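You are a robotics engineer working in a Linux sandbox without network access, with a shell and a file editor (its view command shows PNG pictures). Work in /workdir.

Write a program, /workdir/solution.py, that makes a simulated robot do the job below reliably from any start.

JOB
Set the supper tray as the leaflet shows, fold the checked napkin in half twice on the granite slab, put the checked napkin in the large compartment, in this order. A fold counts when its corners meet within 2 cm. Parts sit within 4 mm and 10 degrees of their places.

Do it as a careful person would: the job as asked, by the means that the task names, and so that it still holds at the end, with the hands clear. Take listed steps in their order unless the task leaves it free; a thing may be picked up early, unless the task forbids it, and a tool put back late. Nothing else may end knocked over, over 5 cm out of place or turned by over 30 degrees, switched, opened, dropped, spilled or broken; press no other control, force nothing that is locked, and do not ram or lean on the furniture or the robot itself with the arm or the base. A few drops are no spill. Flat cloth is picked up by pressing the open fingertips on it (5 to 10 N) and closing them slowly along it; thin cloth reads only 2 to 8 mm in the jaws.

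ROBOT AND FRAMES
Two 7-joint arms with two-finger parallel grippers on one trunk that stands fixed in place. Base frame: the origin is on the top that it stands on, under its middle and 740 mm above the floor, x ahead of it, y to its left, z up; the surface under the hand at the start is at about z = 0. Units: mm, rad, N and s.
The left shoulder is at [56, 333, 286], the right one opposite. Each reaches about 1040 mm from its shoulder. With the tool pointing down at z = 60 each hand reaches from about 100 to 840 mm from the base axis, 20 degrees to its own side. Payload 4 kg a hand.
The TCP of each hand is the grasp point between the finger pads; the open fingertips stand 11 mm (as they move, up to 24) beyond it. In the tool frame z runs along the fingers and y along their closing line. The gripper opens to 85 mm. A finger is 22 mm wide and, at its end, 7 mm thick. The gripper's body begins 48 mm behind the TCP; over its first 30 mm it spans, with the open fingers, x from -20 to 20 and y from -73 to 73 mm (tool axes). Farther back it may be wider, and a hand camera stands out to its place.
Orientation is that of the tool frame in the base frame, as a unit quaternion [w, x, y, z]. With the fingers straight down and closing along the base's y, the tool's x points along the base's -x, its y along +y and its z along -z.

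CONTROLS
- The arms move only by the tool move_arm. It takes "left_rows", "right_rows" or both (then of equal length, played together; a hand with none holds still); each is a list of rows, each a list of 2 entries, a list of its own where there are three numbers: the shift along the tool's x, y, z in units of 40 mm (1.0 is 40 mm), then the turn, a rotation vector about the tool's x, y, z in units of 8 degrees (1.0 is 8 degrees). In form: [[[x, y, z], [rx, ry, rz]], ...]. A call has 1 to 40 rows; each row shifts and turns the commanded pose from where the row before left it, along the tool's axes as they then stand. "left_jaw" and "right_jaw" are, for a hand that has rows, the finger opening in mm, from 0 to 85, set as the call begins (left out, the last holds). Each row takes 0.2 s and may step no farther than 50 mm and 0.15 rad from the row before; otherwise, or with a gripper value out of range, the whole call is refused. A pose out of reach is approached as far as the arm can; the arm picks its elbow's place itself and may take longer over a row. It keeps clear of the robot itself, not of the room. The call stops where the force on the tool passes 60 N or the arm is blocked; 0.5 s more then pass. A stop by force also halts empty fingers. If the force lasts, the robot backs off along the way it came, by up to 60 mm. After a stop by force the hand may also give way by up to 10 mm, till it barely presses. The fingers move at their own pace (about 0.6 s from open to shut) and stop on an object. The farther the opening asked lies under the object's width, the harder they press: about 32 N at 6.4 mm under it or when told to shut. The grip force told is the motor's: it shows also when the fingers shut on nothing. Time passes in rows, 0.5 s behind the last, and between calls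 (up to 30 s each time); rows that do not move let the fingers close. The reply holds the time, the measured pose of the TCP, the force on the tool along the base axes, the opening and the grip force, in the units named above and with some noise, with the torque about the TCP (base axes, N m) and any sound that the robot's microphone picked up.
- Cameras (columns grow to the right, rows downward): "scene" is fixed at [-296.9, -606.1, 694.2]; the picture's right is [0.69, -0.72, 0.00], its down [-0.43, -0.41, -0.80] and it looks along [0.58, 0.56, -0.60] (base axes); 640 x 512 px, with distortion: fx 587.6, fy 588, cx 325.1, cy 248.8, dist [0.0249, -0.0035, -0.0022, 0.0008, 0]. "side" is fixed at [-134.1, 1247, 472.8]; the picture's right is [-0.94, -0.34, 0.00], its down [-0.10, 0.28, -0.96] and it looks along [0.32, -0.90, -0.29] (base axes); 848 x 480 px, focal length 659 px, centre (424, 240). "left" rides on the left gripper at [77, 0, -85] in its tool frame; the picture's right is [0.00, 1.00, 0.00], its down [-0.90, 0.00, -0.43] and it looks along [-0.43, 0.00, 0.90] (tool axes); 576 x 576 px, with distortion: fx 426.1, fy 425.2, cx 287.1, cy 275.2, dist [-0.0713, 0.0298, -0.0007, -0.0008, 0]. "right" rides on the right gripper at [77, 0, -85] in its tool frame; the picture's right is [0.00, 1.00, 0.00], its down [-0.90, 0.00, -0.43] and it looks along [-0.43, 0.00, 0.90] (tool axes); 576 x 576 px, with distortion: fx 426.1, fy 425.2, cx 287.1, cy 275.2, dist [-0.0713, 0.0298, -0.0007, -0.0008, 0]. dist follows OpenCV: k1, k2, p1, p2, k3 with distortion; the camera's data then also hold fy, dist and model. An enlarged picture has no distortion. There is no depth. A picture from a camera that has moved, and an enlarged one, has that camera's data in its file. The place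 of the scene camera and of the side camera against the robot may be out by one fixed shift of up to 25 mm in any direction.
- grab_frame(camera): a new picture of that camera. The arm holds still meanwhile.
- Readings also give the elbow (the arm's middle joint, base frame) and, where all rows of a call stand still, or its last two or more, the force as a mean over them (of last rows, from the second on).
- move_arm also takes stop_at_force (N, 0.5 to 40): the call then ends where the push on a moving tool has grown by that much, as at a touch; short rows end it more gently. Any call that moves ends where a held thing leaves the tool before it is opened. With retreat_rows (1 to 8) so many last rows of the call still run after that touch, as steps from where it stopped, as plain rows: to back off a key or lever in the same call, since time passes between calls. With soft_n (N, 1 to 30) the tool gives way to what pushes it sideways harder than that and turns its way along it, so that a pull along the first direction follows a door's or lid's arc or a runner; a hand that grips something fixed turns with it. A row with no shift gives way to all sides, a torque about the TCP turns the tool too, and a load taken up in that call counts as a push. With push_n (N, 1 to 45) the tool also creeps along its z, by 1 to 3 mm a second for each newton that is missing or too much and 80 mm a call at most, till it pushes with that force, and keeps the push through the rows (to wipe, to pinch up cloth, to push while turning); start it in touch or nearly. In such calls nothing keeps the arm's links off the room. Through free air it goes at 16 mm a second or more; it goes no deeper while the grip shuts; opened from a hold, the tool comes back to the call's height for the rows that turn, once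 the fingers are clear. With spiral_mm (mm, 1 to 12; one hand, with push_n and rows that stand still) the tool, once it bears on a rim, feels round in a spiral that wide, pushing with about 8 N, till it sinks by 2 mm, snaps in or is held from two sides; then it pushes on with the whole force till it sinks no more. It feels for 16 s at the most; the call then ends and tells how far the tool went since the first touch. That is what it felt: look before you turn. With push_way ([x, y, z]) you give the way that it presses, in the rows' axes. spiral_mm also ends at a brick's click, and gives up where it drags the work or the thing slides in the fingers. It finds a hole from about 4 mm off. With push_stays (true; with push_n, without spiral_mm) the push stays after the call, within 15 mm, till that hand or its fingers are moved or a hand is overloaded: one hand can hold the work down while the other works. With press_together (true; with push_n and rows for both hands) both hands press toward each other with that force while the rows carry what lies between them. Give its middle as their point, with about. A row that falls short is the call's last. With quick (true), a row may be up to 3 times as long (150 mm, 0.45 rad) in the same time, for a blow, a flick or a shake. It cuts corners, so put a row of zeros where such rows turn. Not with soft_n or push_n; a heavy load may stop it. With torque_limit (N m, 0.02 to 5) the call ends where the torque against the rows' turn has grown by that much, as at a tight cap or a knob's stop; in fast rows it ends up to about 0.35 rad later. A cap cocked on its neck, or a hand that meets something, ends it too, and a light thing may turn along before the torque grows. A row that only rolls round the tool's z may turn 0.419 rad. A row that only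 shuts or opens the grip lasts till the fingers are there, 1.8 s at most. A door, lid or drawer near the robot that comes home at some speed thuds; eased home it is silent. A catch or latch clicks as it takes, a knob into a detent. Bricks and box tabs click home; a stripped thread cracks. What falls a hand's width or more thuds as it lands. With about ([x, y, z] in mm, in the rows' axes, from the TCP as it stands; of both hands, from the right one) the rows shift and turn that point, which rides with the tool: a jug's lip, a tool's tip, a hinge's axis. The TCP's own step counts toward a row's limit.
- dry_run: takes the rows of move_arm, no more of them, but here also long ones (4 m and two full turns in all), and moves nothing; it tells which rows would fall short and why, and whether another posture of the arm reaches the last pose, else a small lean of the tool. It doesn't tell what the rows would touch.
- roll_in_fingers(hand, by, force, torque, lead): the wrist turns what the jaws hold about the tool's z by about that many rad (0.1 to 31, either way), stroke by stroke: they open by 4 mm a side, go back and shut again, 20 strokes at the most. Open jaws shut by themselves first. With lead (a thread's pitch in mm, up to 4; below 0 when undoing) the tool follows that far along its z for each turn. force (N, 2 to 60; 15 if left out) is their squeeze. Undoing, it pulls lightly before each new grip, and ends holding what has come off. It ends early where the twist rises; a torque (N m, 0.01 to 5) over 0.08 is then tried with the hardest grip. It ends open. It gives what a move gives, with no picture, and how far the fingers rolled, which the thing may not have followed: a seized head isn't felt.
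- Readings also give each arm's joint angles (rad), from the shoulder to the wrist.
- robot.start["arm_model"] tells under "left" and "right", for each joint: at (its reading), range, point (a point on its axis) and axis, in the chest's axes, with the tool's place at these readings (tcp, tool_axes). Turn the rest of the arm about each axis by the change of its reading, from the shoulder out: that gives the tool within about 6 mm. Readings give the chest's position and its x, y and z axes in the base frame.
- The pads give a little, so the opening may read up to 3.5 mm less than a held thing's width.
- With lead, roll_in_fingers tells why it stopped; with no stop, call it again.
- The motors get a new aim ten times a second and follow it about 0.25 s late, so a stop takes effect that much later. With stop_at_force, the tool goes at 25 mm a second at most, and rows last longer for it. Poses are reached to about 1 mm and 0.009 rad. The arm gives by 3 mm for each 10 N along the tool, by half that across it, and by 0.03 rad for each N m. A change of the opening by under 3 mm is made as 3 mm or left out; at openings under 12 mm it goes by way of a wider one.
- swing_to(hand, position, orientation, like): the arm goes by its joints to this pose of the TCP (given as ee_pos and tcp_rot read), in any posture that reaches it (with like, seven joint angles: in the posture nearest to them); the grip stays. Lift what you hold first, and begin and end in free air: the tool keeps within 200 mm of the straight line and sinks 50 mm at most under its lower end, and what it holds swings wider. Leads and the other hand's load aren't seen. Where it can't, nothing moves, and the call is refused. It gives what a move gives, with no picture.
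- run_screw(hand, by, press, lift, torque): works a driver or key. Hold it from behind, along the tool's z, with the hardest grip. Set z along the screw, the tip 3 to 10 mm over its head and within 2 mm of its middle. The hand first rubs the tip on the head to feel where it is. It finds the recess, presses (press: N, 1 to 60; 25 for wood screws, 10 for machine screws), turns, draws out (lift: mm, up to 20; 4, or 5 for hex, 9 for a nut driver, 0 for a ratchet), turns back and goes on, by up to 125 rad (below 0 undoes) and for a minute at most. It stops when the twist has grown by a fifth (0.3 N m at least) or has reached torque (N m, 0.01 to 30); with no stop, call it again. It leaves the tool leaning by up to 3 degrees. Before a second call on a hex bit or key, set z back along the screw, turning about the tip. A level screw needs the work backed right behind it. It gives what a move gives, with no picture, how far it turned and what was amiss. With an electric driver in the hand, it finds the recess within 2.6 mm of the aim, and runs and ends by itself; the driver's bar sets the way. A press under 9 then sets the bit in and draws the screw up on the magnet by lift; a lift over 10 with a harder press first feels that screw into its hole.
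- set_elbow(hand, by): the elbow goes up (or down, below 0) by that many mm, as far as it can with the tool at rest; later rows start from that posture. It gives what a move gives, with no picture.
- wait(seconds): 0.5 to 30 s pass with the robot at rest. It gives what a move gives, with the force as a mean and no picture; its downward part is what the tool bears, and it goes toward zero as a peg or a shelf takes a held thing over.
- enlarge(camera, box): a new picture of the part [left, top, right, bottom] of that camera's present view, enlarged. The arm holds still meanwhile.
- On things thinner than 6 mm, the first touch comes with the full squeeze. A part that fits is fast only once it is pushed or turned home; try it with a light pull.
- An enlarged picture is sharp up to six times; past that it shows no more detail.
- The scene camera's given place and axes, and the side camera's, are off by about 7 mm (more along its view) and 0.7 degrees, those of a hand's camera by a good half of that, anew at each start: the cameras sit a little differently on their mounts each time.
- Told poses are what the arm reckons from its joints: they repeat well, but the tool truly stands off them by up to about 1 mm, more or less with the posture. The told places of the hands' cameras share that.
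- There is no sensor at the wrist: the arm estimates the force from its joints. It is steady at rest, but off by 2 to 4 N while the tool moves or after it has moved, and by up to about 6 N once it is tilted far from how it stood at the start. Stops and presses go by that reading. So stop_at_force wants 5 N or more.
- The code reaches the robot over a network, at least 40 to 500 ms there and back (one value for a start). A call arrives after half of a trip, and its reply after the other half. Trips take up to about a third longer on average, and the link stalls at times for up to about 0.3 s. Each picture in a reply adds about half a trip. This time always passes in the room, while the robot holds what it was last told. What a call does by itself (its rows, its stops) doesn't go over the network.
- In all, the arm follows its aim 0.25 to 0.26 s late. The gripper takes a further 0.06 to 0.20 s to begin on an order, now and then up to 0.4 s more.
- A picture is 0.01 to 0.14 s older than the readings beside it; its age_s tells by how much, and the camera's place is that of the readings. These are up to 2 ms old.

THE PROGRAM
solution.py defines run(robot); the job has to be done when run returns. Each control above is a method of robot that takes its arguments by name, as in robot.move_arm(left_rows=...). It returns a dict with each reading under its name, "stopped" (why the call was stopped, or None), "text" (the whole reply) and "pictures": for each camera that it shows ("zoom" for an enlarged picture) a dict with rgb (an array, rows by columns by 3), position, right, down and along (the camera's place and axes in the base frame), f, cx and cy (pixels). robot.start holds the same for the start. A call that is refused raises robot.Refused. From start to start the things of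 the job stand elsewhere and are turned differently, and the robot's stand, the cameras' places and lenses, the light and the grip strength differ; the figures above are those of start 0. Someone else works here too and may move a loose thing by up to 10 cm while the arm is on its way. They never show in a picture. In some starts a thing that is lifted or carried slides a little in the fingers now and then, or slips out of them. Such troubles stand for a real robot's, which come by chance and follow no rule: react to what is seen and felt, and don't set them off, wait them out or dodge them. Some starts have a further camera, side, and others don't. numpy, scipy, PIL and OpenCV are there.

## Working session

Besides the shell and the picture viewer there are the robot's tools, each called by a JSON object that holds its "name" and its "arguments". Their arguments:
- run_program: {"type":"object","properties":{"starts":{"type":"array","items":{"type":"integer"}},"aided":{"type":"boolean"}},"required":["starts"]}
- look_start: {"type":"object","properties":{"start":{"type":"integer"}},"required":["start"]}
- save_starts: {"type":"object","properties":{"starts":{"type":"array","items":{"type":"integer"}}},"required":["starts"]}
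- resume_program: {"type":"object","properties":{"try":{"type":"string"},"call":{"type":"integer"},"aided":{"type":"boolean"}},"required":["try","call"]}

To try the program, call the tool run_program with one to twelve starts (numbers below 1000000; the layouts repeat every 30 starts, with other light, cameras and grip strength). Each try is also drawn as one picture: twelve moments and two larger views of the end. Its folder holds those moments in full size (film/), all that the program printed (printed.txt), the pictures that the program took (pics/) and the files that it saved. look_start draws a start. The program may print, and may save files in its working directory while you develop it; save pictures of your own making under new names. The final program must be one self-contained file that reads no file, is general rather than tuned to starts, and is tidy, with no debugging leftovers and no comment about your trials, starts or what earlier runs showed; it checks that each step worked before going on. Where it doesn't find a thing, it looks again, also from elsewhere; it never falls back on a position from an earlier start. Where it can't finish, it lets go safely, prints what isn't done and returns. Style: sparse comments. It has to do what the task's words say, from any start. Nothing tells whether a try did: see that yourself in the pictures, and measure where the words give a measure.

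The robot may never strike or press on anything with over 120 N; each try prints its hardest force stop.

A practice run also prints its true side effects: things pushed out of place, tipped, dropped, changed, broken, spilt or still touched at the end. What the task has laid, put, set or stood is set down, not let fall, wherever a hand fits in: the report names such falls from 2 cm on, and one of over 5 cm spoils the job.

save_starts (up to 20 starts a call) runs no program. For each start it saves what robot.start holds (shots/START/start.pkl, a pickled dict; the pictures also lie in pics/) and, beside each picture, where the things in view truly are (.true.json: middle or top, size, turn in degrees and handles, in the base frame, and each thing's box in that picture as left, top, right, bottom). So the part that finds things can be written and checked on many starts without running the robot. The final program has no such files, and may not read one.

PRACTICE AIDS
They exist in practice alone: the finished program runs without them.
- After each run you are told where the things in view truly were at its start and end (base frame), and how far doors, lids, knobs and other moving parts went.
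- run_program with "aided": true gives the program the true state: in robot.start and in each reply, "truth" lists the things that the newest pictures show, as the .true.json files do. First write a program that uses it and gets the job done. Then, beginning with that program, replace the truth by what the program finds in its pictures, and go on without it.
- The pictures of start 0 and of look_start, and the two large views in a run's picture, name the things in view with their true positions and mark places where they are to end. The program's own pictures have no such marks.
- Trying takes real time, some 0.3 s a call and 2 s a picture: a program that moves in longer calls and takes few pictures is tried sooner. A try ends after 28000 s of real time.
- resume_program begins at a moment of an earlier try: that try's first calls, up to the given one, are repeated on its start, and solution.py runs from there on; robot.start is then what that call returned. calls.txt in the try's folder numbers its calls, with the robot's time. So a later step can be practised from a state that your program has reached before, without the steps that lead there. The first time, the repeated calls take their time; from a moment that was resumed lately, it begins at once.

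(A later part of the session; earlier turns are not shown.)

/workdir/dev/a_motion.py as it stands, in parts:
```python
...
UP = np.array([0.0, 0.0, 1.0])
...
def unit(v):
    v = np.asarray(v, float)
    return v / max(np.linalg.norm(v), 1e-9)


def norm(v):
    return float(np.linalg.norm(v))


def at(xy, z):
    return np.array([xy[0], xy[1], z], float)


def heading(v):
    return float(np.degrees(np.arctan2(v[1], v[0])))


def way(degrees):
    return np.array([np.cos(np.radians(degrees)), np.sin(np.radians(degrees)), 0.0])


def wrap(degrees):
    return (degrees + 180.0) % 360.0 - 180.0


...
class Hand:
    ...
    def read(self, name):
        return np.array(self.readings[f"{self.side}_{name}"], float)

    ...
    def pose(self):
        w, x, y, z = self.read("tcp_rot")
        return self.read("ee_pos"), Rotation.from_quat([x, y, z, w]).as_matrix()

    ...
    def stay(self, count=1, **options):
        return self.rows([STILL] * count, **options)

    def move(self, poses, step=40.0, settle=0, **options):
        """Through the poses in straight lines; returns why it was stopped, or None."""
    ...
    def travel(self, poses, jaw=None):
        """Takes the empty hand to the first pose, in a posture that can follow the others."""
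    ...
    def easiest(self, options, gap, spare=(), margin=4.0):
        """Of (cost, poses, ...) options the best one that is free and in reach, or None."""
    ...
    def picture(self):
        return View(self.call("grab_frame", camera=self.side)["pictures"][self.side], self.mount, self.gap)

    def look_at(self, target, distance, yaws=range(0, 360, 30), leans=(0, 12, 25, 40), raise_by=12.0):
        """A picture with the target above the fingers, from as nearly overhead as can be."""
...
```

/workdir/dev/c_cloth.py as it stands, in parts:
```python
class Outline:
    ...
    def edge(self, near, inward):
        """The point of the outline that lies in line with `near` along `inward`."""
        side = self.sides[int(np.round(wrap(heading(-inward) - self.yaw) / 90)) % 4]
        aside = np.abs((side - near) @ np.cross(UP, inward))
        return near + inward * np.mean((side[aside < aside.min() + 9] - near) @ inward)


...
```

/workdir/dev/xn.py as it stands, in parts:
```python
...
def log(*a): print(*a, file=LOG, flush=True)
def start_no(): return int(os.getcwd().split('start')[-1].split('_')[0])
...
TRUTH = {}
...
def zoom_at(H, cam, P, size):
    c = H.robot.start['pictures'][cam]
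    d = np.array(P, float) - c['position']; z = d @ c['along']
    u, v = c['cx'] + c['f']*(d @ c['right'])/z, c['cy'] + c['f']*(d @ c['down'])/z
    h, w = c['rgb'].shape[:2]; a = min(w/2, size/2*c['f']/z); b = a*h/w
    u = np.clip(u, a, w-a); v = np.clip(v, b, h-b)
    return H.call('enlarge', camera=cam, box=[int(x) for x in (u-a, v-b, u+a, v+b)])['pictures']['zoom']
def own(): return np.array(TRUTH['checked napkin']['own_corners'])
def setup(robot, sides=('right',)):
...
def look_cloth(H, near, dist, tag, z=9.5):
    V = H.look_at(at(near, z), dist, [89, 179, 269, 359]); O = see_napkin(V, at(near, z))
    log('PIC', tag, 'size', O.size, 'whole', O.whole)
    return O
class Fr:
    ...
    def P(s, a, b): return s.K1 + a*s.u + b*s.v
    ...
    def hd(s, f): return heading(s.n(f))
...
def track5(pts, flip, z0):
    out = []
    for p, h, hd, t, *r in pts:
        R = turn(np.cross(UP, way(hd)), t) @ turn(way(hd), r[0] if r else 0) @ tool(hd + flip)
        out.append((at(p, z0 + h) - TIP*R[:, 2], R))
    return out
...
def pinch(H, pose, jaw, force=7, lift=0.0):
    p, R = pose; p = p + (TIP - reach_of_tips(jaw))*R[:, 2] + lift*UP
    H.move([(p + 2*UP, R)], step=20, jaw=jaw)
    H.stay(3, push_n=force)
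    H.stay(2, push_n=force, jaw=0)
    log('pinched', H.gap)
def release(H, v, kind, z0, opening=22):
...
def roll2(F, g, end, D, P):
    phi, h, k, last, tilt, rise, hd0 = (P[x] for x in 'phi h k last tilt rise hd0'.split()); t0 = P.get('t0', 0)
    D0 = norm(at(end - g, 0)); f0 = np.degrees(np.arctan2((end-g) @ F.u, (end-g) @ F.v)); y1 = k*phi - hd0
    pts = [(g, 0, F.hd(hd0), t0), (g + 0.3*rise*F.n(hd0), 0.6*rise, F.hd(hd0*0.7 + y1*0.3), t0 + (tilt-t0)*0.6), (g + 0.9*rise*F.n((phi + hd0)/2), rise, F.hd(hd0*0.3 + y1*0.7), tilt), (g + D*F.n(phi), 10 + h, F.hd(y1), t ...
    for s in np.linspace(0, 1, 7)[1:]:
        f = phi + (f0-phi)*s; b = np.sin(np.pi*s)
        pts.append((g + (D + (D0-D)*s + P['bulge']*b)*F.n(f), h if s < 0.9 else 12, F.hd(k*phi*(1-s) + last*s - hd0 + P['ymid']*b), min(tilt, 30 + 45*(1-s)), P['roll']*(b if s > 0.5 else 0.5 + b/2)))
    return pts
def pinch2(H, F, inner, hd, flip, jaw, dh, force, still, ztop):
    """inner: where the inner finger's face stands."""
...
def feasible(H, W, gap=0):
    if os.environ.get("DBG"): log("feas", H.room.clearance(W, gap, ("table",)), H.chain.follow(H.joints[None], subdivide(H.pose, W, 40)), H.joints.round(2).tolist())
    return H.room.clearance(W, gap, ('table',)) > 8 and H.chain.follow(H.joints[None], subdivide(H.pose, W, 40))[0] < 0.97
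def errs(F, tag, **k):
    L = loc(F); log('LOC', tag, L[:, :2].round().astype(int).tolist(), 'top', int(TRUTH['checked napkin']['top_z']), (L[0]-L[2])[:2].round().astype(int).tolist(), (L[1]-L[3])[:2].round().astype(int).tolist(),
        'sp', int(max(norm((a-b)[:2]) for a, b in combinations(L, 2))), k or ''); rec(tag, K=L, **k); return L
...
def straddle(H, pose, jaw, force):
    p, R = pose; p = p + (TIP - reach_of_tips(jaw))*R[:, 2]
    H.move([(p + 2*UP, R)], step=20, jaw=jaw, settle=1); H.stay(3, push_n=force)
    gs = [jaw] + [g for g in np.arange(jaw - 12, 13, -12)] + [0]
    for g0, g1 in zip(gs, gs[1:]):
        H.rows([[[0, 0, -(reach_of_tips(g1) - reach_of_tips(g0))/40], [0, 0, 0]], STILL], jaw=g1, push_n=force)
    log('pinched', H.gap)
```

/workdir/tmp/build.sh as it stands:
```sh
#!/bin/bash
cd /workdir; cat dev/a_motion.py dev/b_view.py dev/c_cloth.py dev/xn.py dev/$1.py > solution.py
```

View /workdir/tmp/m1.png

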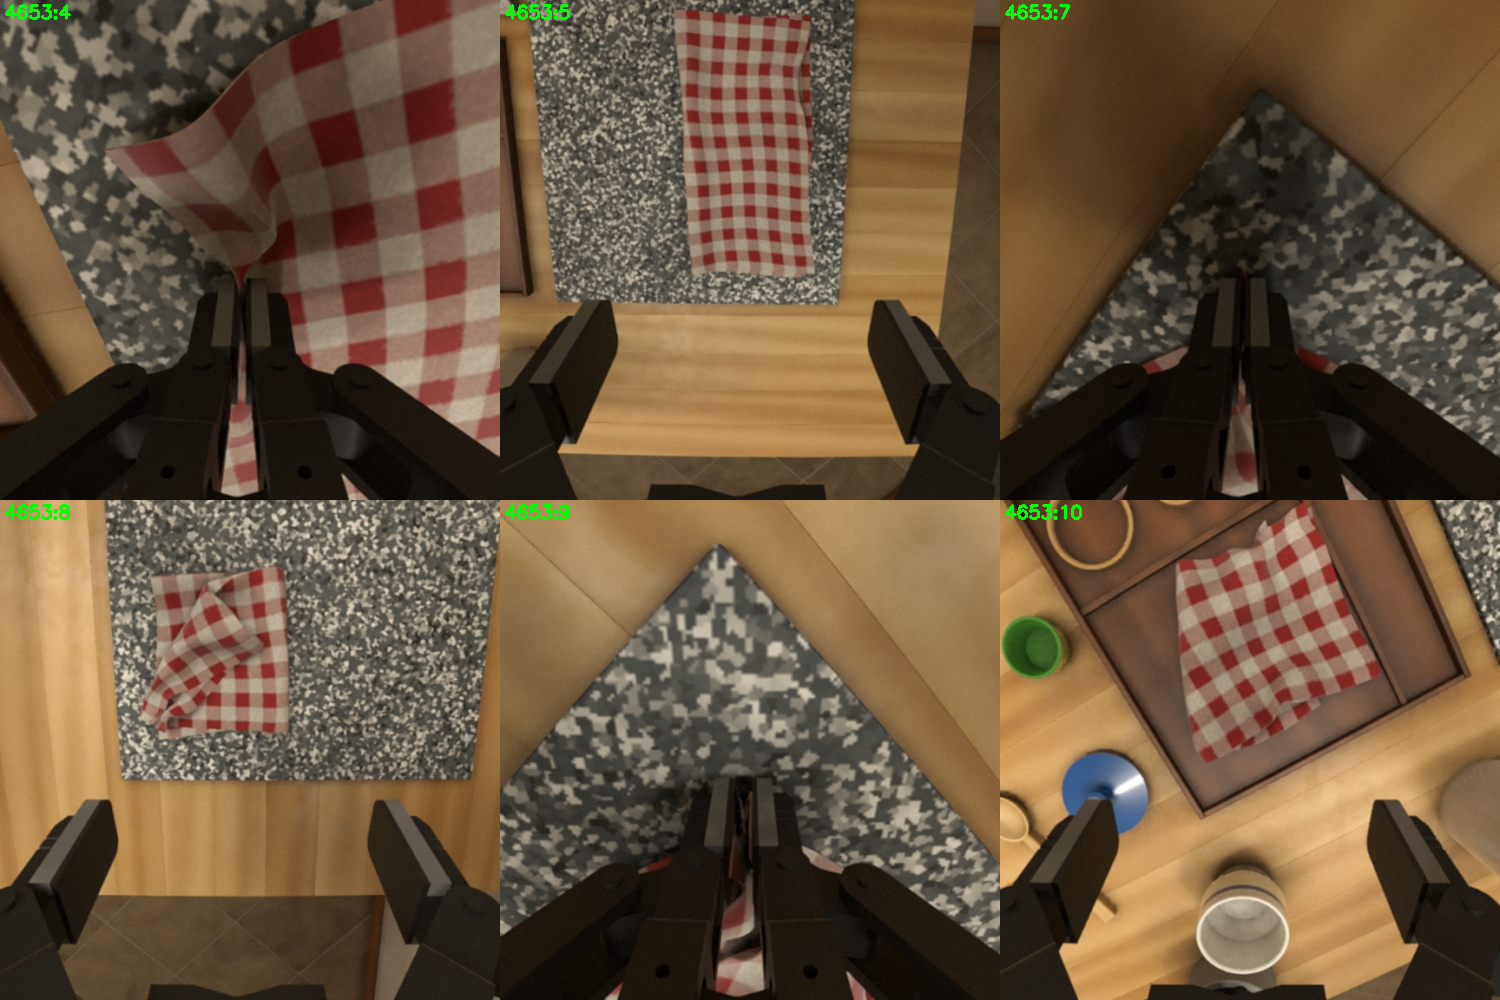

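```bash
cd /workdir; cat > dev/x18.py <<'E'
# du, dv, last, hd0
G1 = [(0, -8, -15, 0), (-5, 0, -15, 0), (0, -8, -2, 0), (5, -10, -8, 0), (-5, -5, -8, 0), (0, -8, -8, 10)]
# a, depth, still, phi, short, h, last
G2 = [(16, 22, 1, 30, .9, 25, -8), (16, 32, 1, 30, .9, 25, -8), (30, 22, 1, 30, .9, 25, -8), (16, 22, 0, 30, .9, 25, -8), (16, 22, 1, 22, .85, 25, -8), (16, 22, 1, 36, .95, 25, -8),
      (16, 26, 1, 30, .9, 42, -8), (30, 32, 0, 30, .9, 42, -8), (16, 26, 1, 30, .9, 25, 0), (16, 26, 1, 30, .9, 25, -20), (45, 26, 1, 30, .9, 30, -8), (16, 26, 1, 12, .8, 35, 0)]
# depth, still, full
G3 = [(22, 1, 0), (22, 1, 1), (34, 1, 0), (34, 1, 1), (28, 0, 0), (28, 0, 1), (22, 'S', 0), (22, 'S', 1), (44, 1, 0), (44, 1, 1)]
BASE = dict(phi=24, short=.96, rise=45, h=20, k=2, last=-15, tilt=38, bulge=0, ymid=0, roll=0, step=25)
def option(slab): return [1, 2, 0, 3] if slab[1] < -700 else [3, 0, 2, 1] if slab[1] < -400 else [0, 1, 3, 2]
pre = lambda W: [(W[0][0] + 50*UP, W[0][1])] + W
def roll(H, F, g, held, P, target, z, flips, jaw, grip):
    m, aa = (held - F.K1) @ F.v, (held - F.K1) @ F.u
    def plan(t, fl):
        phi = np.radians(P['phi']); D = 2*((161.5 - m)*np.cos(phi) - aa*np.sin(phi))*P['short']
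        return track5(roll2(F, g, target() + aa*F.u + (10 - m)*F.v, D, dict(P, tilt=t)), fl, z)
    b = H.easiest([(0.02*(45 - t), pre(plan(t, f)), f, t) for t in (38, 30, 22, 14, 6) for f in flips], jaw, spare=('table',))
    if b is None: log('LOC unreachable'); return False
    _, W, fl, t = b; H.travel(W, jaw=jaw); grip(W[1], fl); H.picture(); errs(F, 'shut', gap=H.gap, t=t)
    if H.gap < 1.2: return False
    W = plan(t, fl)
    if not feasible(H, W): W = b[1][1:]; log('LOC kept plan')
    if H.move(W[1:], step=P['step']): log('LOC slipped')
    errs(F, 'held'); release(H, F.v, 0, z); return True
def carry(H, G, O, tray, depth, still, full):
    box = at(tray, 0) + [-56, 31, 0]; S = still == 'S'; mid = at(O.centre, 0); Z = lambda p, h, hd, t, f: track5([(p, h, hd, t)], f, 0)[0]
    if S:
        n = unit(-G.v - G.u); apex = at(O.corners[np.argmax(O.corners @ n)], 0); g = apex - depth*n; jaw = 2*depth + 30; L = 228 - depth; k = 45; flips = (0, 180); stand = 113 - depth
    else:
        n = -G.v; inner = at(O.edge(mid, G.v), 0) + depth*G.v; jaw = depth + 10; g = inner + jaw/2*n*(1 - 0.85*still); L = 158 - depth; k = 90; flips = (90, -90); stand = 80 - depth
    n2 = way(k); g2 = box + stand*n2; h0 = heading(n); spin = wrap(k - h0); options = []
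    for f, t in product(flips, (35, 22, 10)):
        W = [Z(g, 70, h0, 0, f), Z(g, 11, h0, 0, f), Z(g, 50, h0, t*0.6, f)]
        if full: W += [Z(g - 30*n, 120, h0, t, f), Z(g - 70*n, L + 55, h0, t, f), Z((g - 70*n + g2 - (L + 70)*n2)/2, L + 55, h0 + spin/2, t, f), Z(g2 - (L + 110)*n2, L + 40, k, t, f), Z(g2 - (L + 40)*n2, L + 5, k, t, f), Z(g2 - 70*n2, 60, k, t, f)]
        else:
            a, b_, c, d = g, g + 70*n, g2 - 330*n2*(0.5 if S else 1), g2 - 110*n2*(0.5 if S else 1)
            for s in np.linspace(0, 1, 7)[1:]:
                p = (1-s)**3*a + 3*s*(1-s)**2*b_ + 3*s*s*(1-s)*c + s**3*d; W.append(Z(p, 75, h0 + spin*min(1, 2*s), t, f))
        W += [Z(g2 - 25*n2, 32, k, t*0.7, f), Z(g2, 12, k, 0, f)]
        options.append((0.02*(45 - t), W, f))
    b = H.easiest(options, jaw, spare=('table', 'tray'))
    if b is None: log('LOC unreachable carry'); return
    W = b[1]; H.travel(W, jaw=jaw)
    if S: straddle(H, Z(g, 8, h0, 0, b[2]), jaw, 8)
    else: pinch2(H, G, inner, heading(G.v), h0 + b[2] - heading(G.v), jaw, 0, 7, still, 13)
    H.picture(); errs(G, 'c-shut', gap=H.gap)
    if H.move(W[2:6], step=25): log('LOC slipped')
    errs(G, 'c-mid'); zoom_at(H, 'scene', H.pose[0] - 70*UP, 420)
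    if H.move(W[6:], step=25): log('LOC slipped')
    errs(G, 'c-held'); H.stay(1, jaw=30); p, R = H.pose; H.move([(p + 70*UP, R)], step=20)
    H.look_at(at(box, 10), 330); errs(G, 'c-end', off=(at(TRUTH['checked napkin']['centre'], 0) - box)[:2].round().tolist())
def run(robot):
    hands, slab = setup(robot); H = hands['right']; s = start_no(); i = (s//30) % 12
    g1, g2, g3 = G1[i % 6], G2[i], G3[i % 10]; log('LOC variant', g1, g2, g3); order = option(slab)
    O = look_cloth(H, slab, 520, 'flat')
    K = own()[order]; u = unit(at(K[1]-K[0], 0)); v = at(K[2]-K[0], 0); v = unit(v - (v @ u)*u); F = Fr(K[0], u, v, order)
    du, dv, last, hd0 = g1; n = F.n(hd0); jaw = 36; inner = at(O.edge(F.P(74, 0), v), 0) + jaw*n
    if not roll(H, F, inner - jaw/2*n, inner + 2*n, dict(BASE, last=last, hd0=hd0), lambda: at(own()[order[2]], 0) + du*u + dv*v, 9.5, (90, -90), jaw, lambda pose, fl: pinch(H, pose, jaw)): return
    O = look_cloth(H, slab + 70*v, 470, 'one', 12); L = errs(F, 'one'); K1, K2, K3, K4 = own()[order]
    if max(norm(K1 - K3), norm(K2 - K4)) > 40: return
    a, depth, still, phi, short, h, last = g2; v2 = unit(at(K4 - K3, 0)); u2 = unit(v - (v @ v2)*v2); pair = at((K1 + K3)/2, 0)
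    e = at(O.edge(pair - 160*u2 + a*v2, u2), 0); G = Fr(e - a*v2, u2, v2, order); inner = e + depth*u2; jaw = depth + 8; W0 = (pair - G.K1) @ u2
    grip = lambda pose, fl: pinch2(H, G, inner, heading(u2), G.hd(0) + fl - heading(u2), jaw, 0, 7, still, 11)
    if not roll(H, G, inner - jaw/2*u2*(1 - 0.85*still), inner + 11*v2, dict(BASE, phi=phi, short=short, h=h, last=last, hd0=0), lambda: at(own()[[order[1], order[3]]].mean(0), 0) - W0*u2, 12, (0, 180), jaw, grip): return
    O = look_cloth(H, at(own()[order[3]], 0) - 80*u2 - 80*v2, 380, 'two', 16); L = errs(G, 'two')
    if max(norm(a - b) for a, b in combinations(L, 2)) < 130: carry(H, G, O, H.room.tray, *g3)
E
tmp/build.sh x18; cat > tmp/mk2.sh <<'E'
#!/bin/bash
cd /workdir; for s in "$@"; do echo -n "$s "; UP=1 python3 tmp/mock.py $s 2>&1 | tail -3 | tr '\n' ' '; grep -E "^LOC (shut|unre|sec|kept|c-end|c-shut)" tmp/mk_start$s/log.txt | sed -E "s/\[\[.*\]\] top.* sp [0-9]+//; s/LOC //; s/\{'gap': [0-9.]+//; s/'off.*//" | tr '\n' ';'; echo; done
E
chmod +x tmp/mk2.sh; tmp/mk2.sh $(seq 4683 30 5013)
```

```text
4683 cpu 1.9 rows 338 shut  , 't': 38};shut  , 't': 14};c-shut  };c-end  {;
4713 cpu 1.8 rows 341 shut  , 't': 38};shut  , 't': 14};c-shut  };c-end  {;
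4743 cpu 1.7 rows 339 shut  , 't': 38};shut  , 't': 14};c-shut  };c-end  {;
4773 cpu 1.9 rows 350 shut  , 't': 38};shut  , 't': 14};c-shut  };c-end  {;
4803 cpu 1.9 rows 339 shut  , 't': 38};shut  , 't': 14};c-shut  };c-end  {;
4833 cpu 1.9 rows 349 shut  , 't': 38};shut  , 't': 14};c-shut  };c-end  {;
4863 cpu 2.0 rows 328 shut  , 't': 38};shut  , 't': 14};c-shut  };c-end  {;
4893 cpu 1.9 rows 346 shut  , 't': 38};shut  , 't': 14};c-shut  };c-end  {;
4923 cpu 1.7 rows 353 shut  , 't': 38};shut  , 't': 38};c-shut  };c-end  {;
4953 cpu 1.7 rows 343 shut  , 't': 38};shut  , 't': 6};c-shut  };c-end  {;
4983 cpu 1.6 rows 335 shut  , 't': 38};shut  , 't': 14};c-shut  };c-end  {;
5013 cpu 1.6 rows 343 shut  , 't': 38};shut  , 't': 38};c-shut  };c-end  {;
```

```bash
cd /workdir; python3 - <<'E'
s=open('dev/x18.py').read()
s=s.replace("    a, depth, still, phi, short, h, last = g2; v2 =","    order = [order[j] for j in (1, 0, 3, 2)]; K1, K2, K3, K4 = own()[order]\n    a, depth, still, phi, short, h, last = g2; v2 =")
open('dev/x18.py','w').write(s)
E
tmp/build.sh x18; tmp/mk2.sh $(seq 4683 30 5013)
```

```text
4683 cpu 1.8 rows 327 shut  , 't': 38};shut  , 't': 22};c-shut  };c-end  {;
4713 cpu 1.8 rows 344 shut  , 't': 38};shut  , 't': 22};c-shut  };c-end  {;
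4743 cpu 1.7 rows 329 shut  , 't': 38};shut  , 't': 22};c-shut  };c-end  {;
4773 cpu 1.5 rows 347 shut  , 't': 38};shut  , 't': 22};c-shut  };c-end  {;
4803 cpu 1.7 rows 328 shut  , 't': 38};shut  , 't': 22};c-shut  };c-end  {;
4833 cpu 1.6 rows 345 shut  , 't': 38};shut  , 't': 22};c-shut  };c-end  {;
4863 cpu 1.5 rows 329 shut  , 't': 38};shut  , 't': 22};c-shut  };c-end  {;
4893 cpu 1.7 rows 349 shut  , 't': 38};shut  , 't': 22};c-shut  };c-end  {;
4923 cpu 1.7 rows 333 shut  , 't': 38};shut  , 't': 22};c-shut  };c-end  {;
4953 cpu 1.4 rows 340 shut  , 't': 38};shut  , 't': 22};c-shut  };c-end  {;
4983 cpu 1.6 rows 325 shut  , 't': 38};shut  , 't': 22};c-shut  };c-end  {;
5013 cpu 1.5 rows 336 shut  , 't': 38};shut  , 't': 22};c-shut  };c-end  {;
```

{"name": "run_program", "arguments": {"starts": [4683,4713,4743,4773,4803,4833,4863,4893,4923,4953,4983,5013], "aided": true}}

```text
start 4683: the program ran to its end; ended at 112 s after 50 calls; force stops 0; side effects: none; picture: runs/021_start4683/film.png
truly, at the start (base frame, mm): soup cup middle [98.0, -72.0, 34.0], turned -141.0 degrees; soup cup cover middle [260.0, -11.0, 17.0], turned -125.0 degrees; salt pot middle [429.0, 120.0, 27.0], turned 133.0 degrees; pepper pot middle [475.0, 150.0, 27.0], turned -144.0 degrees; relish dish middle [401.0, -43.0, 16.0], turned -117.0 degrees; beech soup spoon middle [228.0, 78.0, 7.0], turned -80.0 degrees; checked napkin middle [371.0, -594.0, 8.0], its own corners [[209.0, -422.0, 9.0], [202.0, -746.0, 9.0], [525.0, -759.0, 9.0], [532.0, -436.0, 9.0]], 100% lying open; granite slab top [371.0, -593.0, 8.0], turned -91.0 degrees; large compartment top [301.0, -192.0, 6.0], turned -91.0 degrees; leaflet middle [646.0, -178.0, 133.0], turned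 -91.0 degrees; supper tray middle [357.0, -223.0, 9.0], turned -91.0 degrees
truly, at the end (base frame, mm): soup cup middle [98.0, -72.0, 34.0], turned -141.0 degrees; soup cup cover middle [260.0, -11.0, 17.0], turned -125.0 degrees; salt pot middle [429.0, 120.0, 27.0], turned 133.0 degrees; pepper pot middle [475.0, 150.0, 27.0], turned -144.0 degrees; relish dish middle [401.0, -43.0, 16.0], turned -117.0 degrees; beech soup spoon middle [228.0, 78.0, 7.0], turned -80.0 degrees; checked napkin middle [307.0, -201.0, 10.0], its own corners [[218.0, -281.0, 7.0], [220.0, -267.0, 8.0], [232.0, -275.0, 7.0], [245.0, -274.0, 8.0]], 27% lying open; granite slab top [371.0, -593.0, 8.0], turned -91.0 degrees; large compartment top [301.0, -192.0, 6.0], turned -91.0 degrees; supper tray middle [357.0, -223.0, 9.0], turned -91.0 degrees; leaflet middle [646.0, -178.0, 133.0], turned -91.0 degrees

start 4713: the program ran to its end; ended at 107 s after 51 calls; force stops 0; side effects: none; picture: runs/021_start4713/film.png
truly, at the start (base frame, mm): soup cup middle [98.0, -72.0, 34.0], turned -141.0 degrees; soup cup cover middle [260.0, -11.0, 17.0], turned -125.0 degrees; salt pot middle [429.0, 120.0, 27.0], turned 133.0 degrees; pepper pot middle [475.0, 150.0, 27.0], turned -144.0 degrees; relish dish middle [401.0, -43.0, 16.0], turned -117.0 degrees; beech soup spoon middle [228.0, 78.0, 7.0], turned -80.0 degrees; checked napkin middle [371.0, -594.0, 8.0], its own corners [[209.0, -422.0, 9.0], [202.0, -746.0, 9.0], [525.0, -759.0, 9.0], [532.0, -436.0, 9.0]], 100% lying open; granite slab top [371.0, -593.0, 8.0], turned -91.0 degrees; large compartment top [301.0, -192.0, 6.0], turned -91.0 degrees; supper tray middle [357.0, -223.0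, 9.0], turned -91.0 degrees; leaflet middle [646.0, -178.0, 133.0], turned -91.0 degrees; empanada middle [422.0, 271.0, 23.0], turned -88.0 degrees; walnut board middle [340.0, 272.0, 6.0], turned -91.0 degrees
truly, at the end (base frame, mm): soup cup middle [98.0, -72.0, 34.0], turned -141.0 degrees; soup cup cover middle [260.0, -11.0, 17.0], turned -125.0 degrees; salt pot middle [429.0, 120.0, 27.0], turned 133.0 degrees; pepper pot middle [475.0, 150.0, 27.0], turned -144.0 degrees; relish dish middle [401.0, -43.0, 16.0], turned -117.0 degrees; beech soup spoon middle [228.0, 78.0, 7.0], turned -80.0 degrees; checked napkin middle [488.0, -652.0, 12.0], its own corners [[580.0, -744.0, 4.0], [569.0, -709.0, 12.0], [547.0, -723.0, 9.0], [555.0, -716.0, 11.0]], 28% lying open; granite slab top [371.0, -593.0, 8.0], turned -91.0 degrees; large compartment top [301.0, -192.0, 6.0], turned -91.0 degrees; supper tray middle [357.0, -223.0, 9.0], turned -91.0 degrees; leaflet middle [646.0, -178.0, 133.0], turned -91.0 degrees
truly, parts that move: white pizza box left lid wing turns from 90 (shut) to 0 (open) degrees: 0 at the start, 0 to 0 on the way, 0 at the end

start 4743: the program ran to its end; ended at 48 s after 20 calls; force stops 0; side effects: none; picture: runs/021_start4743/film.png
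truly, at the start (base frame, mm): soup cup middle [98.0, -72.0, 34.0], turned -141.0 degrees; soup cup cover middle [260.0, -11.0, 17.0], turned -125.0 degrees; salt pot middle [429.0, 120.0, 27.0], turned 133.0 degrees; pepper pot middle [475.0, 150.0, 27.0], turned -144.0 degrees; relish dish middle [401.0, -43.0, 16.0], turned -117.0 degrees; beech soup spoon middle [228.0, 78.0, 7.0], turned -80.0 degrees; checked napkin middle [371.0, -594.0, 8.0], its own corners [[209.0, -422.0, 9.0], [202.0, -746.0, 9.0], [525.0, -759.0, 9.0], [532.0, -436.0, 9.0]], 100% lying open; granite slab top [371.0, -593.0, 8.0], turned -91.0 degrees; large compartment top [301.0, -192.0, 6.0], turned -91.0 degrees; leaflet middle [646.0, -178.0, 133.0], turned -91.0 degrees; supper tray middle [357.0, -223.0, 9.0], turned -91.0 degrees; empanada middle [422.0, 271.0, 23.0], turned -88.0 degrees; empanada middle [340.0, 272.0, 23.0], turned -97.0 degrees
truly, at the end (base frame, mm): soup cup middle [98.0, -72.0, 34.0], turned -141.0 degrees; soup cup cover middle [260.0, -11.0, 17.0], turned -125.0 degrees; salt pot middle [429.0, 120.0, 27.0], turned 133.0 degrees; pepper pot middle [475.0, 150.0, 27.0], turned -144.0 degrees; relish dish middle [401.0, -43.0, 16.0], turned -117.0 degrees; beech soup spoon middle [228.0, 78.0, 7.0], turned -80.0 degrees; checked napkin middle [381.0, -654.0, 13.0], its own corners [[223.0, -643.0, 10.0], [211.0, -736.0, 9.0], [535.0, -742.0, 9.0], [527.0, -731.0, 15.0]], 53% lying open; granite slab top [371.0, -593.0, 8.0], turned -91.0 degrees; large compartment top [301.0, -192.0, 6.0], turned -91.0 degrees

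start 4773: the program ran to its end; ended at 52 s after 20 calls; force stops 0; side effects: none; picture: runs/021_start4773/film.png
truly, at the start (base frame, mm): soup cup middle [98.0, -72.0, 34.0], turned -141.0 degrees; soup cup cover middle [260.0, -11.0, 17.0], turned -125.0 degrees; salt pot middle [429.0, 120.0, 27.0], turned 133.0 degrees; pepper pot middle [475.0, 150.0, 27.0], turned -144.0 degrees; relish dish middle [401.0, -43.0, 16.0], turned -117.0 degrees; beech soup spoon middle [228.0, 78.0, 7.0], turned -80.0 degrees; checked napkin middle [371.0, -594.0, 8.0], its own corners [[209.0, -422.0, 9.0], [202.0, -746.0, 9.0], [525.0, -759.0, 9.0], [532.0, -436.0, 9.0]], 100% lying open; granite slab top [371.0, -593.0, 8.0], turned -91.0 degrees; large compartment top [301.0, -192.0, 6.0], turned -91.0 degrees; leaflet middle [646.0, -178.0, 133.0], turned -91.0 degrees; supper tray middle [357.0, -223.0, 9.0], turned -91.0 degrees; empanada middle [422.0, 271.0, 23.0], turned -88.0 degrees
truly, at the end (base frame, mm): soup cup middle [98.0, -72.0, 34.0], turned -141.0 degrees; soup cup cover middle [260.0, -11.0, 17.0], turned -125.0 degrees; salt pot middle [429.0, 120.0, 27.0], turned 133.0 degrees; pepper pot middle [475.0, 150.0, 27.0], turned -144.0 degrees; relish dish middle [401.0, -43.0, 16.0], turned -117.0 degrees; beech soup spoon middle [228.0, 78.0, 7.0], turned -80.0 degrees; checked napkin middle [387.0, -657.0, 11.0], its own corners [[211.0, -691.0, 9.0], [224.0, -737.0, 9.0], [546.0, -755.0, 9.0], [505.0, -660.0, 10.0]], 57% lying open; granite slab top [371.0, -593.0, 8.0], turned -91.0 degrees; large compartment top [301.0, -192.0, 6.0], turned -91.0 degrees
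truly, parts that move: white pizza box back wall turns from 90 (shut) to 0 (open) degrees: -0 at the start, -0 to -0 on the way, -0 at the end; white pizza box lid turns from 90 (shut) to 0 (open) degrees: 0 at the start, 0 to 0 on the way, 0 at the end; white pizza box left side turns from 90 (shut) to 0 (open) degrees: 0 at the start, 0 to 0 on the way, 0 at the end; white pizza box right lid wing turns from 90 (shut) to 0 (open) degrees: 0 at the start, 0 to 0 on the way, 0 at the end; white pizza box lid flap turns from 90 (shut) to 0 (open) degrees: 0 at the start, 0 to 0 on the way, 0 at the end; white pizza box right side turns from 90 (shut) to 0 (open) degrees: 0 at the start, 0 to 0 on the way, 0 at the end

start 4803: the program ran to its end; ended at 106 s after 51 calls; force stops 0; side effects: none; picture: runs/021_start4803/film.png
truly, at the start (base frame, mm): soup cup middle [98.0, -72.0, 34.0], turned -141.0 degrees; soup cup cover middle [260.0, -11.0, 17.0], turned -125.0 degrees; salt pot middle [429.0, 120.0, 27.0], turned 133.0 degrees; pepper pot middle [475.0, 150.0, 27.0], turned -144.0 degrees; relish dish middle [401.0, -43.0, 16.0], turned -117.0 degrees; beech soup spoon middle [228.0, 78.0, 7.0], turned -80.0 degrees; checked napkin middle [371.0, -594.0, 8.0], its own corners [[209.0, -422.0, 9.0], [202.0, -746.0, 9.0], [525.0, -759.0, 9.0], [532.0, -436.0, 9.0]], 100% lying open; granite slab top [371.0, -593.0, 8.0], turned -91.0 degrees; large compartment top [301.0, -192.0, 6.0], turned -91.0 degrees; supper tray middle [357.0, -223.0, 9.0], turned -91.0 degrees; leaflet middle [646.0, -178.0, 133.0], turned -91.0 degrees; empanada middle [422.0, 271.0, 23.0], turned -88.0 degrees; empanada middle [340.0, 272.0, 23.0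], turned -97.0 degrees; walnut board middle [340.0, 272.0, 6.0], turned -91.0 degrees; empanada middle [258.0, 273.0, 23.0], turned -86.0 degrees
truly, at the end (base frame, mm): soup cup middle [98.0, -72.0, 34.0], turned -141.0 degrees; soup cup cover middle [260.0, -11.0, 17.0], turned -125.0 degrees; salt pot middle [429.0, 120.0, 27.0], turned 133.0 degrees; pepper pot middle [475.0, 150.0, 27.0], turned -144.0 degrees; relish dish middle [401.0, -43.0, 16.0], turned -117.0 degrees; beech soup spoon middle [228.0, 78.0, 7.0], turned -80.0 degrees; checked napkin middle [303.0, -206.0, 10.0], its own corners [[202.0, -277.0, 7.0], [207.0, -274.0, 8.0], [241.0, -283.0, 7.0], [252.0, -282.0, 8.0]], 29% lying open; granite slab top [371.0, -593.0, 8.0], turned -91.0 degrees; large compartment top [301.0, -192.0, 6.0], turned -91.0 degrees; supper tray middle [357.0, -223.0, 9.0], turned -91.0 degrees; leaflet middle [646.0, -178.0, 133.0], turned -91.0 degrees
truly, parts that move: white pizza box left back ear turns from 90 (shut) to 0 (open) degrees: 0 at the start, 0 to 0 on the way, 0 at the end

start 4833: the program ran to its end; ended at 59 s after 20 calls; force stops 0; side effects: none; picture: runs/021_start4833/film.png
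truly, at the start (base frame, mm): soup cup middle [98.0, -72.0, 34.0], turned -141.0 degrees; soup cup cover middle [260.0, -11.0, 17.0], turned -125.0 degrees; salt pot middle [429.0, 120.0, 27.0], turned 133.0 degrees; pepper pot middle [475.0, 150.0, 27.0], turned -144.0 degrees; relish dish middle [401.0, -43.0, 16.0], turned -117.0 degrees; beech soup spoon middle [228.0, 78.0, 7.0], turned -80.0 degrees; checked napkin middle [371.0, -594.0, 8.0], its own corners [[209.0, -422.0, 9.0], [202.0, -746.0, 9.0], [525.0, -759.0, 9.0], [532.0, -436.0, 9.0]], 100% lying open; granite slab top [371.0, -593.0, 8.0], turned -91.0 degrees; large compartment top [301.0, -192.0, 6.0], turned -91.0 degrees; leaflet middle [646.0, -178.0, 133.0], turned -91.0 degrees; supper tray middle [357.0, -223.0, 9.0], turned -91.0 degrees; empanada middle [422.0, 271.0, 23.0], turned -88.0 degrees; empanada middle [340.0, 272.0, 23.0], turned -97.0 degrees; walnut board middle [340.0, 272.0, 6.0], turned -91.0 degrees
truly, at the end (base frame, mm): soup cup middle [98.0, -72.0, 34.0], turned -141.0 degrees; soup cup cover middle [260.0, -11.0, 17.0], turned -125.0 degrees; salt pot middle [429.0, 120.0, 27.0], turned 133.0 degrees; pepper pot middle [475.0, 150.0, 27.0], turned -144.0 degrees; relish dish middle [401.0, -43.0, 16.0], turned -117.0 degrees; beech soup spoon middle [228.0, 78.0, 7.0], turned -80.0 degrees; checked napkin middle [380.0, -658.0, 11.0], its own corners [[220.0, -745.0, 9.0], [214.0, -733.0, 9.0], [536.0, -739.0, 9.0], [509.0, -653.0, 29.0]], 54% lying open; granite slab top [371.0, -593.0, 8.0], turned -91.0 degrees; large compartment top [301.0, -192.0, 6.0], turned -91.0 degrees
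truly, parts that move: white pizza box left back ear turns from 90 (shut) to 0 (open) degrees: 0 at the start, 0 to 0 on the way, 0 at the end; white pizza box left lid wing turns from 90 (shut) to 0 (open) degrees: 0 at the start, 0 to 0 on the way, 0 at the end

start 4863: the program ran to its end; ended at 114 s after 51 calls; force stops 0; side effects: none; picture: runs/021_start4863/film.png
truly, at the start (base frame, mm): soup cup middle [98.0, -72.0, 34.0], turned -141.0 degrees; soup cup cover middle [260.0, -11.0, 17.0], turned -125.0 degrees; salt pot middle [429.0, 120.0, 27.0], turned 133.0 degrees; pepper pot middle [475.0, 150.0, 27.0], turned -144.0 degrees; relish dish middle [401.0, -43.0, 16.0], turned -117.0 degrees; beech soup spoon middle [228.0, 78.0, 7.0], turned -80.0 degrees; checked napkin middle [371.0, -594.0, 8.0], its own corners [[209.0, -422.0, 9.0], [202.0, -746.0, 9.0], [525.0, -759.0, 9.0], [532.0, -436.0, 9.0]], 100% lying open; granite slab top [371.0, -593.0, 8.0], turned -91.0 degrees; large compartment top [301.0, -192.0, 6.0], turned -91.0 degrees; supper tray middle [357.0, -223.0, 9.0], turned -91.0 degrees; leaflet middle [646.0, -178.0, 133.0], turned -91.0 degrees; empanada middle [422.0, 271.0, 23.0], turned -88.0 degrees; empanada middle [340.0, 272.0, 23.0], turned -97.0 degrees; walnut board middle [340.0, 272.0, 6.0], turned -91.0 degrees; empanada middle [258.0, 273.0, 23.0], turned -86.0 degrees
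truly, at the end (base frame, mm): soup cup middle [98.0, -72.0, 34.0], turned -141.0 degrees; soup cup cover middle [260.0, -11.0, 17.0], turned -125.0 degrees; salt pot middle [429.0, 120.0, 27.0], turned 133.0 degrees; pepper pot middle [475.0, 150.0, 27.0], turned -144.0 degrees; relish dish middle [401.0, -43.0, 16.0], turned -117.0 degrees; beech soup spoon middle [228.0, 78.0, 7.0], turned -80.0 degrees; checked napkin middle [342.0, -169.0, 17.0], its own corners [[334.0, -282.0, 8.0], [322.0, -268.0, 8.0], [330.0, -275.0, 7.0], [357.0, -253.0, 7.0]], 21% lying open; granite slab top [371.0, -593.0, 8.0], turned -91.0 degrees; large compartment top [301.0, -192.0, 6.0], turned -91.0 degrees; supper tray middle [357.0, -223.0, 9.0], turned -91.0 degrees; leaflet middle [646.0, -178.0, 133.0], turned -91.0 degrees
truly, parts that move: white pizza box left back ear turns from 90 (shut) to 0 (open) degrees: 0 at the start, 0 to 0 on the way, 0 at the end; white pizza box left lid wing turns from 90 (shut) to 0 (open) degrees: 0 at the start, 0 to 0 on the way, 0 at the end; white pizza box left side turns from 90 (shut) to 0 (open) degrees: 0 at the start, 0 to 0 on the way, 0 at the end

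start 4893: the program ran to its end; ended at 124 s after 56 calls; force stops 0; side effects: none; picture: runs/021_start4893/film.png
truly, at the start (base frame, mm): soup cup middle [98.0, -72.0, 34.0], turned -141.0 degrees; soup cup cover middle [260.0, -11.0, 17.0], turned -125.0 degrees; salt pot middle [429.0, 120.0, 27.0], turned 133.0 degrees; pepper pot middle [475.0, 150.0, 27.0], turned -144.0 degrees; relish dish middle [401.0, -43.0, 16.0], turned -117.0 degrees; beech soup spoon middle [228.0, 78.0, 7.0], turned -80.0 degrees; checked napkin middle [371.0, -594.0, 8.0], its own corners [[209.0, -422.0, 9.0], [202.0, -746.0, 9.0], [525.0, -759.0, 9.0], [532.0, -436.0, 9.0]], 100% lying open; granite slab top [371.0, -593.0, 8.0], turned -91.0 degrees; large compartment top [301.0, -192.0, 6.0], turned -91.0 degrees; supper tray middle [357.0, -223.0, 9.0], turned -91.0 degrees; leaflet middle [646.0, -178.0, 133.0], turned -91.0 degrees; empanada middle [422.0, 271.0, 23.0], turned -88.0 degrees; empanada middle [340.0, 272.0, 23.0], turned -97.0 degrees; walnut board middle [340.0, 272.0, 6.0], turned -91.0 degrees; empanada middle [258.0, 273.0, 23.0], turned -86.0 degrees
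truly, at the end (base frame, mm): soup cup middle [98.0, -72.0, 34.0], turned -141.0 degrees; soup cup cover middle [260.0, -11.0, 17.0], turned -125.0 degrees; salt pot middle [429.0, 120.0, 27.0], turned 133.0 degrees; pepper pot middle [475.0, 150.0, 27.0], turned -144.0 degrees; relish dish middle [401.0, -43.0, 16.0], turned -117.0 degrees; beech soup spoon middle [228.0, 78.0, 7.0], turned -80.0 degrees; checked napkin middle [309.0, -189.0, 16.0], its own corners [[238.0, -279.0, 11.0], [228.0, -256.0, 11.0], [227.0, -258.0, 7.0], [248.0, -263.0, 8.0]], 24% lying open; granite slab top [371.0, -593.0, 8.0], turned -91.0 degrees; large compartment top [301.0, -192.0, 6.0], turned -91.0 degrees; supper tray middle [357.0, -223.0, 9.0], turned -91.0 degrees; leaflet middle [646.0, -178.0, 133.0], turned -91.0 degrees

start 4923: the program ran to its end; ended at 64 s after 24 calls; force stops 0; side effects: none; picture: runs/021_start4923/film.png
truly, at the start (base frame, mm): soup cup middle [98.0, -72.0, 34.0], turned -141.0 degrees; soup cup cover middle [260.0, -11.0, 17.0], turned -125.0 degrees; salt pot middle [429.0, 120.0, 27.0], turned 133.0 degrees; pepper pot middle [475.0, 150.0, 27.0], turned -144.0 degrees; relish dish middle [401.0, -43.0, 16.0], turned -117.0 degrees; beech soup spoon middle [228.0, 78.0, 7.0], turned -80.0 degrees; checked napkin middle [371.0, -594.0, 8.0], its own corners [[209.0, -422.0, 9.0], [202.0, -746.0, 9.0], [525.0, -759.0, 9.0], [532.0, -436.0, 9.0]], 100% lying open; granite slab top [371.0, -593.0, 8.0], turned -91.0 degrees; large compartment top [301.0, -192.0, 6.0], turned -91.0 degrees; leaflet middle [646.0, -178.0, 133.0], turned -91.0 degrees; supper tray middle [357.0, -223.0, 9.0], turned -91.0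 degrees; empanada middle [422.0, 271.0, 23.0], turned -88.0 degrees
truly, at the end (base frame, mm): soup cup middle [98.0, -72.0, 34.0], turned -141.0 degrees; soup cup cover middle [260.0, -11.0, 17.0], turned -125.0 degrees; salt pot middle [429.0, 120.0, 27.0], turned 133.0 degrees; pepper pot middle [475.0, 150.0, 27.0], turned -144.0 degrees; relish dish middle [401.0, -43.0, 16.0], turned -117.0 degrees; beech soup spoon middle [228.0, 78.0, 7.0], turned -80.0 degrees; checked napkin middle [382.0, -654.0, 13.0], its own corners [[223.0, -645.0, 10.0], [211.0, -734.0, 9.0], [535.0, -745.0, 9.0], [531.0, -728.0, 19.0]], 53% lying open; granite slab top [371.0, -593.0, 8.0], turned -91.0 degrees; large compartment top [301.0, -192.0, 6.0], turned -91.0 degrees
truly, parts that move: white pizza box back wall turns from 90 (shut) to 0 (open) degrees: -0 at the start, -0 to -0 on the way, -0 at the end; white pizza box left back ear turns from 90 (shut) to 0 (open) degrees: 0 at the start, 0 to 0 on the way, 0 at the end; white pizza box left lid wing turns from 90 (shut) to 0 (open) degrees: 0 at the start, 0 to 0 on the way, 0 at the end; white pizza box lid turns from 90 (shut) to 0 (open) degrees: 0 at the start, 0 to 0 on the way, 0 at the end; white pizza box right lid wing turns from 90 (shut) to 0 (open) degrees: 0 at the start, 0 to 0 on the way, 0 at the end; white pizza box left side turns from 90 (shut) to 0 (open) degrees: 0 at the start, 0 to 0 on the way, 0 at the end

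start 4953: the program ran to its end; ended at 67 s after 29 calls; force stops 0; side effects: supper napkin is still touched; picture: runs/021_start4953/film.png
truly, at the start (base frame, mm): soup cup middle [98.0, -72.0, 34.0], turned -141.0 degrees; soup cup cover middle [260.0, -11.0, 17.0], turned -125.0 degrees; salt pot middle [429.0, 120.0, 27.0], turned 133.0 degrees; pepper pot middle [475.0, 150.0, 27.0], turned -144.0 degrees; relish dish middle [401.0, -43.0, 16.0], turned -117.0 degrees; beech soup spoon middle [228.0, 78.0, 7.0], turned -80.0 degrees; checked napkin middle [371.0, -594.0, 8.0], its own corners [[209.0, -422.0, 9.0], [202.0, -746.0, 9.0], [525.0, -759.0, 9.0], [532.0, -436.0, 9.0]], 100% lying open; granite slab top [371.0, -593.0, 8.0], turned -91.0 degrees; large compartment top [301.0, -192.0, 6.0], turned -91.0 degrees; supper tray middle [357.0, -223.0, 9.0], turned -91.0 degrees; leaflet middle [646.0, -178.0, 133.0], turned -91.0 degrees; empanada middle [422.0, 271.0, 23.0], turned -88.0 degrees; empanada middle [340.0, 272.0, 23.0], turned -97.0 degrees; walnut board middle [340.0, 272.0, 6.0], turned -91.0 degrees; empanada middle [258.0, 273.0, 23.0], turned -86.0 degrees
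truly, at the end (base frame, mm): soup cup middle [98.0, -72.0, 34.0], turned -141.0 degrees; soup cup cover middle [260.0, -11.0, 17.0], turned -125.0 degrees; salt pot middle [429.0, 120.0, 27.0], turned 133.0 degrees; pepper pot middle [475.0, 150.0, 27.0], turned -144.0 degrees; relish dish middle [401.0, -43.0, 16.0], turned -117.0 degrees; beech soup spoon middle [228.0, 78.0, 7.0], turned -80.0 degrees; checked napkin middle [377.0, -657.0, 10.0], its own corners [[212.0, -733.0, 10.0], [212.0, -733.0, 9.0], [535.0, -740.0, 9.0], [526.0, -731.0, 13.0]], 54% lying open; granite slab top [371.0, -593.0, 8.0], turned -91.0 degrees; large compartment top [301.0, -192.0, 6.0], turned -91.0 degrees; supper tray middle [357.0, -223.0, 9.0], turned -91.0 degrees
truly, parts that move: white pizza box left back ear turns from 90 (shut) to 0 (open) degrees: 0 at the start, 0 to 0 on the way, 0 at the end

start 4983: the program ran to its end; ended at 60 s after 24 calls; force stops 0; side effects: none; picture: runs/021_start4983/film.png
truly, at the start (base frame, mm): soup cup middle [98.0, -72.0, 34.0], turned -141.0 degrees; soup cup cover middle [260.0, -11.0, 17.0], turned -125.0 degrees; salt pot middle [429.0, 120.0, 27.0], turned 133.0 degrees; pepper pot middle [475.0, 150.0, 27.0], turned -144.0 degrees; relish dish middle [401.0, -43.0, 16.0], turned -117.0 degrees; beech soup spoon middle [228.0, 78.0, 7.0], turned -80.0 degrees; checked napkin middle [371.0, -594.0, 8.0], its own corners [[209.0, -422.0, 9.0], [202.0, -746.0, 9.0], [525.0, -759.0, 9.0], [532.0, -436.0, 9.0]], 100% lying open; granite slab top [371.0, -593.0, 8.0], turned -91.0 degrees; large compartment top [301.0, -192.0, 6.0], turned -91.0 degrees; supper tray middle [357.0, -223.0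, 9.0], turned -91.0 degrees; leaflet middle [646.0, -178.0, 133.0], turned -91.0 degrees
truly, at the end (base frame, mm): soup cup middle [98.0, -72.0, 34.0], turned -141.0 degrees; soup cup cover middle [260.0, -11.0, 17.0], turned -125.0 degrees; salt pot middle [429.0, 120.0, 27.0], turned 133.0 degrees; pepper pot middle [475.0, 150.0, 27.0], turned -144.0 degrees; relish dish middle [401.0, -43.0, 16.0], turned -117.0 degrees; beech soup spoon middle [228.0, 78.0, 7.0], turned -80.0 degrees; checked napkin middle [383.0, -658.0, 14.0], its own corners [[226.0, -670.0, 10.0], [212.0, -736.0, 9.0], [535.0, -740.0, 9.0], [538.0, -726.0, 12.0]], 52% lying open; granite slab top [371.0, -593.0, 8.0], turned -91.0 degrees; large compartment top [301.0, -192.0, 6.0], turned -91.0 degrees
truly, parts that move: white pizza box left side turns from 90 (shut) to 0 (open) degrees: 0 at the start, 0 to 0 on the way, 0 at the end

start 5013: the program ran to its end; ended at 102 s after 50 calls; force stops 0; side effects: none; picture: runs/021_start5013/film.png
truly, at the start (base frame, mm): soup cup middle [98.0, -72.0, 34.0], turned -141.0 degrees; soup cup cover middle [260.0, -11.0, 17.0], turned -125.0 degrees; salt pot middle [429.0, 120.0, 27.0], turned 133.0 degrees; pepper pot middle [475.0, 150.0, 27.0], turned -144.0 degrees; relish dish middle [401.0, -43.0, 16.0], turned -117.0 degrees; beech soup spoon middle [228.0, 78.0, 7.0], turned -80.0 degrees; checked napkin middle [371.0, -594.0, 8.0], its own corners [[209.0, -422.0, 9.0], [202.0, -746.0, 9.0], [525.0, -759.0, 9.0], [532.0, -436.0, 9.0]], 100% lying open; granite slab top [371.0, -593.0, 8.0], turned -91.0 degrees; large compartment top [301.0, -192.0, 6.0], turned -91.0 degrees; supper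 tray middle [357.0, -223.0, 9.0], turned -91.0 degrees; leaflet middle [646.0, -178.0, 133.0], turned -91.0 degrees
truly, at the end (base frame, mm): soup cup middle [98.0, -72.0, 34.0], turned -141.0 degrees; soup cup cover middle [260.0, -11.0, 17.0], turned -125.0 degrees; salt pot middle [429.0, 120.0, 27.0], turned 133.0 degrees; pepper pot middle [475.0, 150.0, 27.0], turned -144.0 degrees; relish dish middle [401.0, -43.0, 16.0], turned -117.0 degrees; beech soup spoon middle [228.0, 78.0, 7.0], turned -80.0 degrees; checked napkin middle [304.0, -199.0, 12.0], its own corners [[225.0, -283.0, 7.0], [218.0, -269.0, 10.0], [232.0, -272.0, 7.0], [235.0, -269.0, 8.0]], 26% lying open; granite slab top [371.0, -593.0, 8.0], turned -91.0 degrees; large compartment top [301.0, -192.0, 6.0], turned -91.0 degrees; supper tray middle [357.0, -223.0, 9.0], turned -91.0 degrees; leaflet middle [646.0, -178.0, 133.0], turned -91.0 degrees
truly, parts that move: white pizza box left back ear turns from 90 (shut) to 0 (open) degrees: 0 at the start, 0 to 0 on the way, 0 at the end; white pizza box left side turns from 90 (shut) to 0 (open) degrees: 0 at the start, 0 to 0 on the way, 0 at the end
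```

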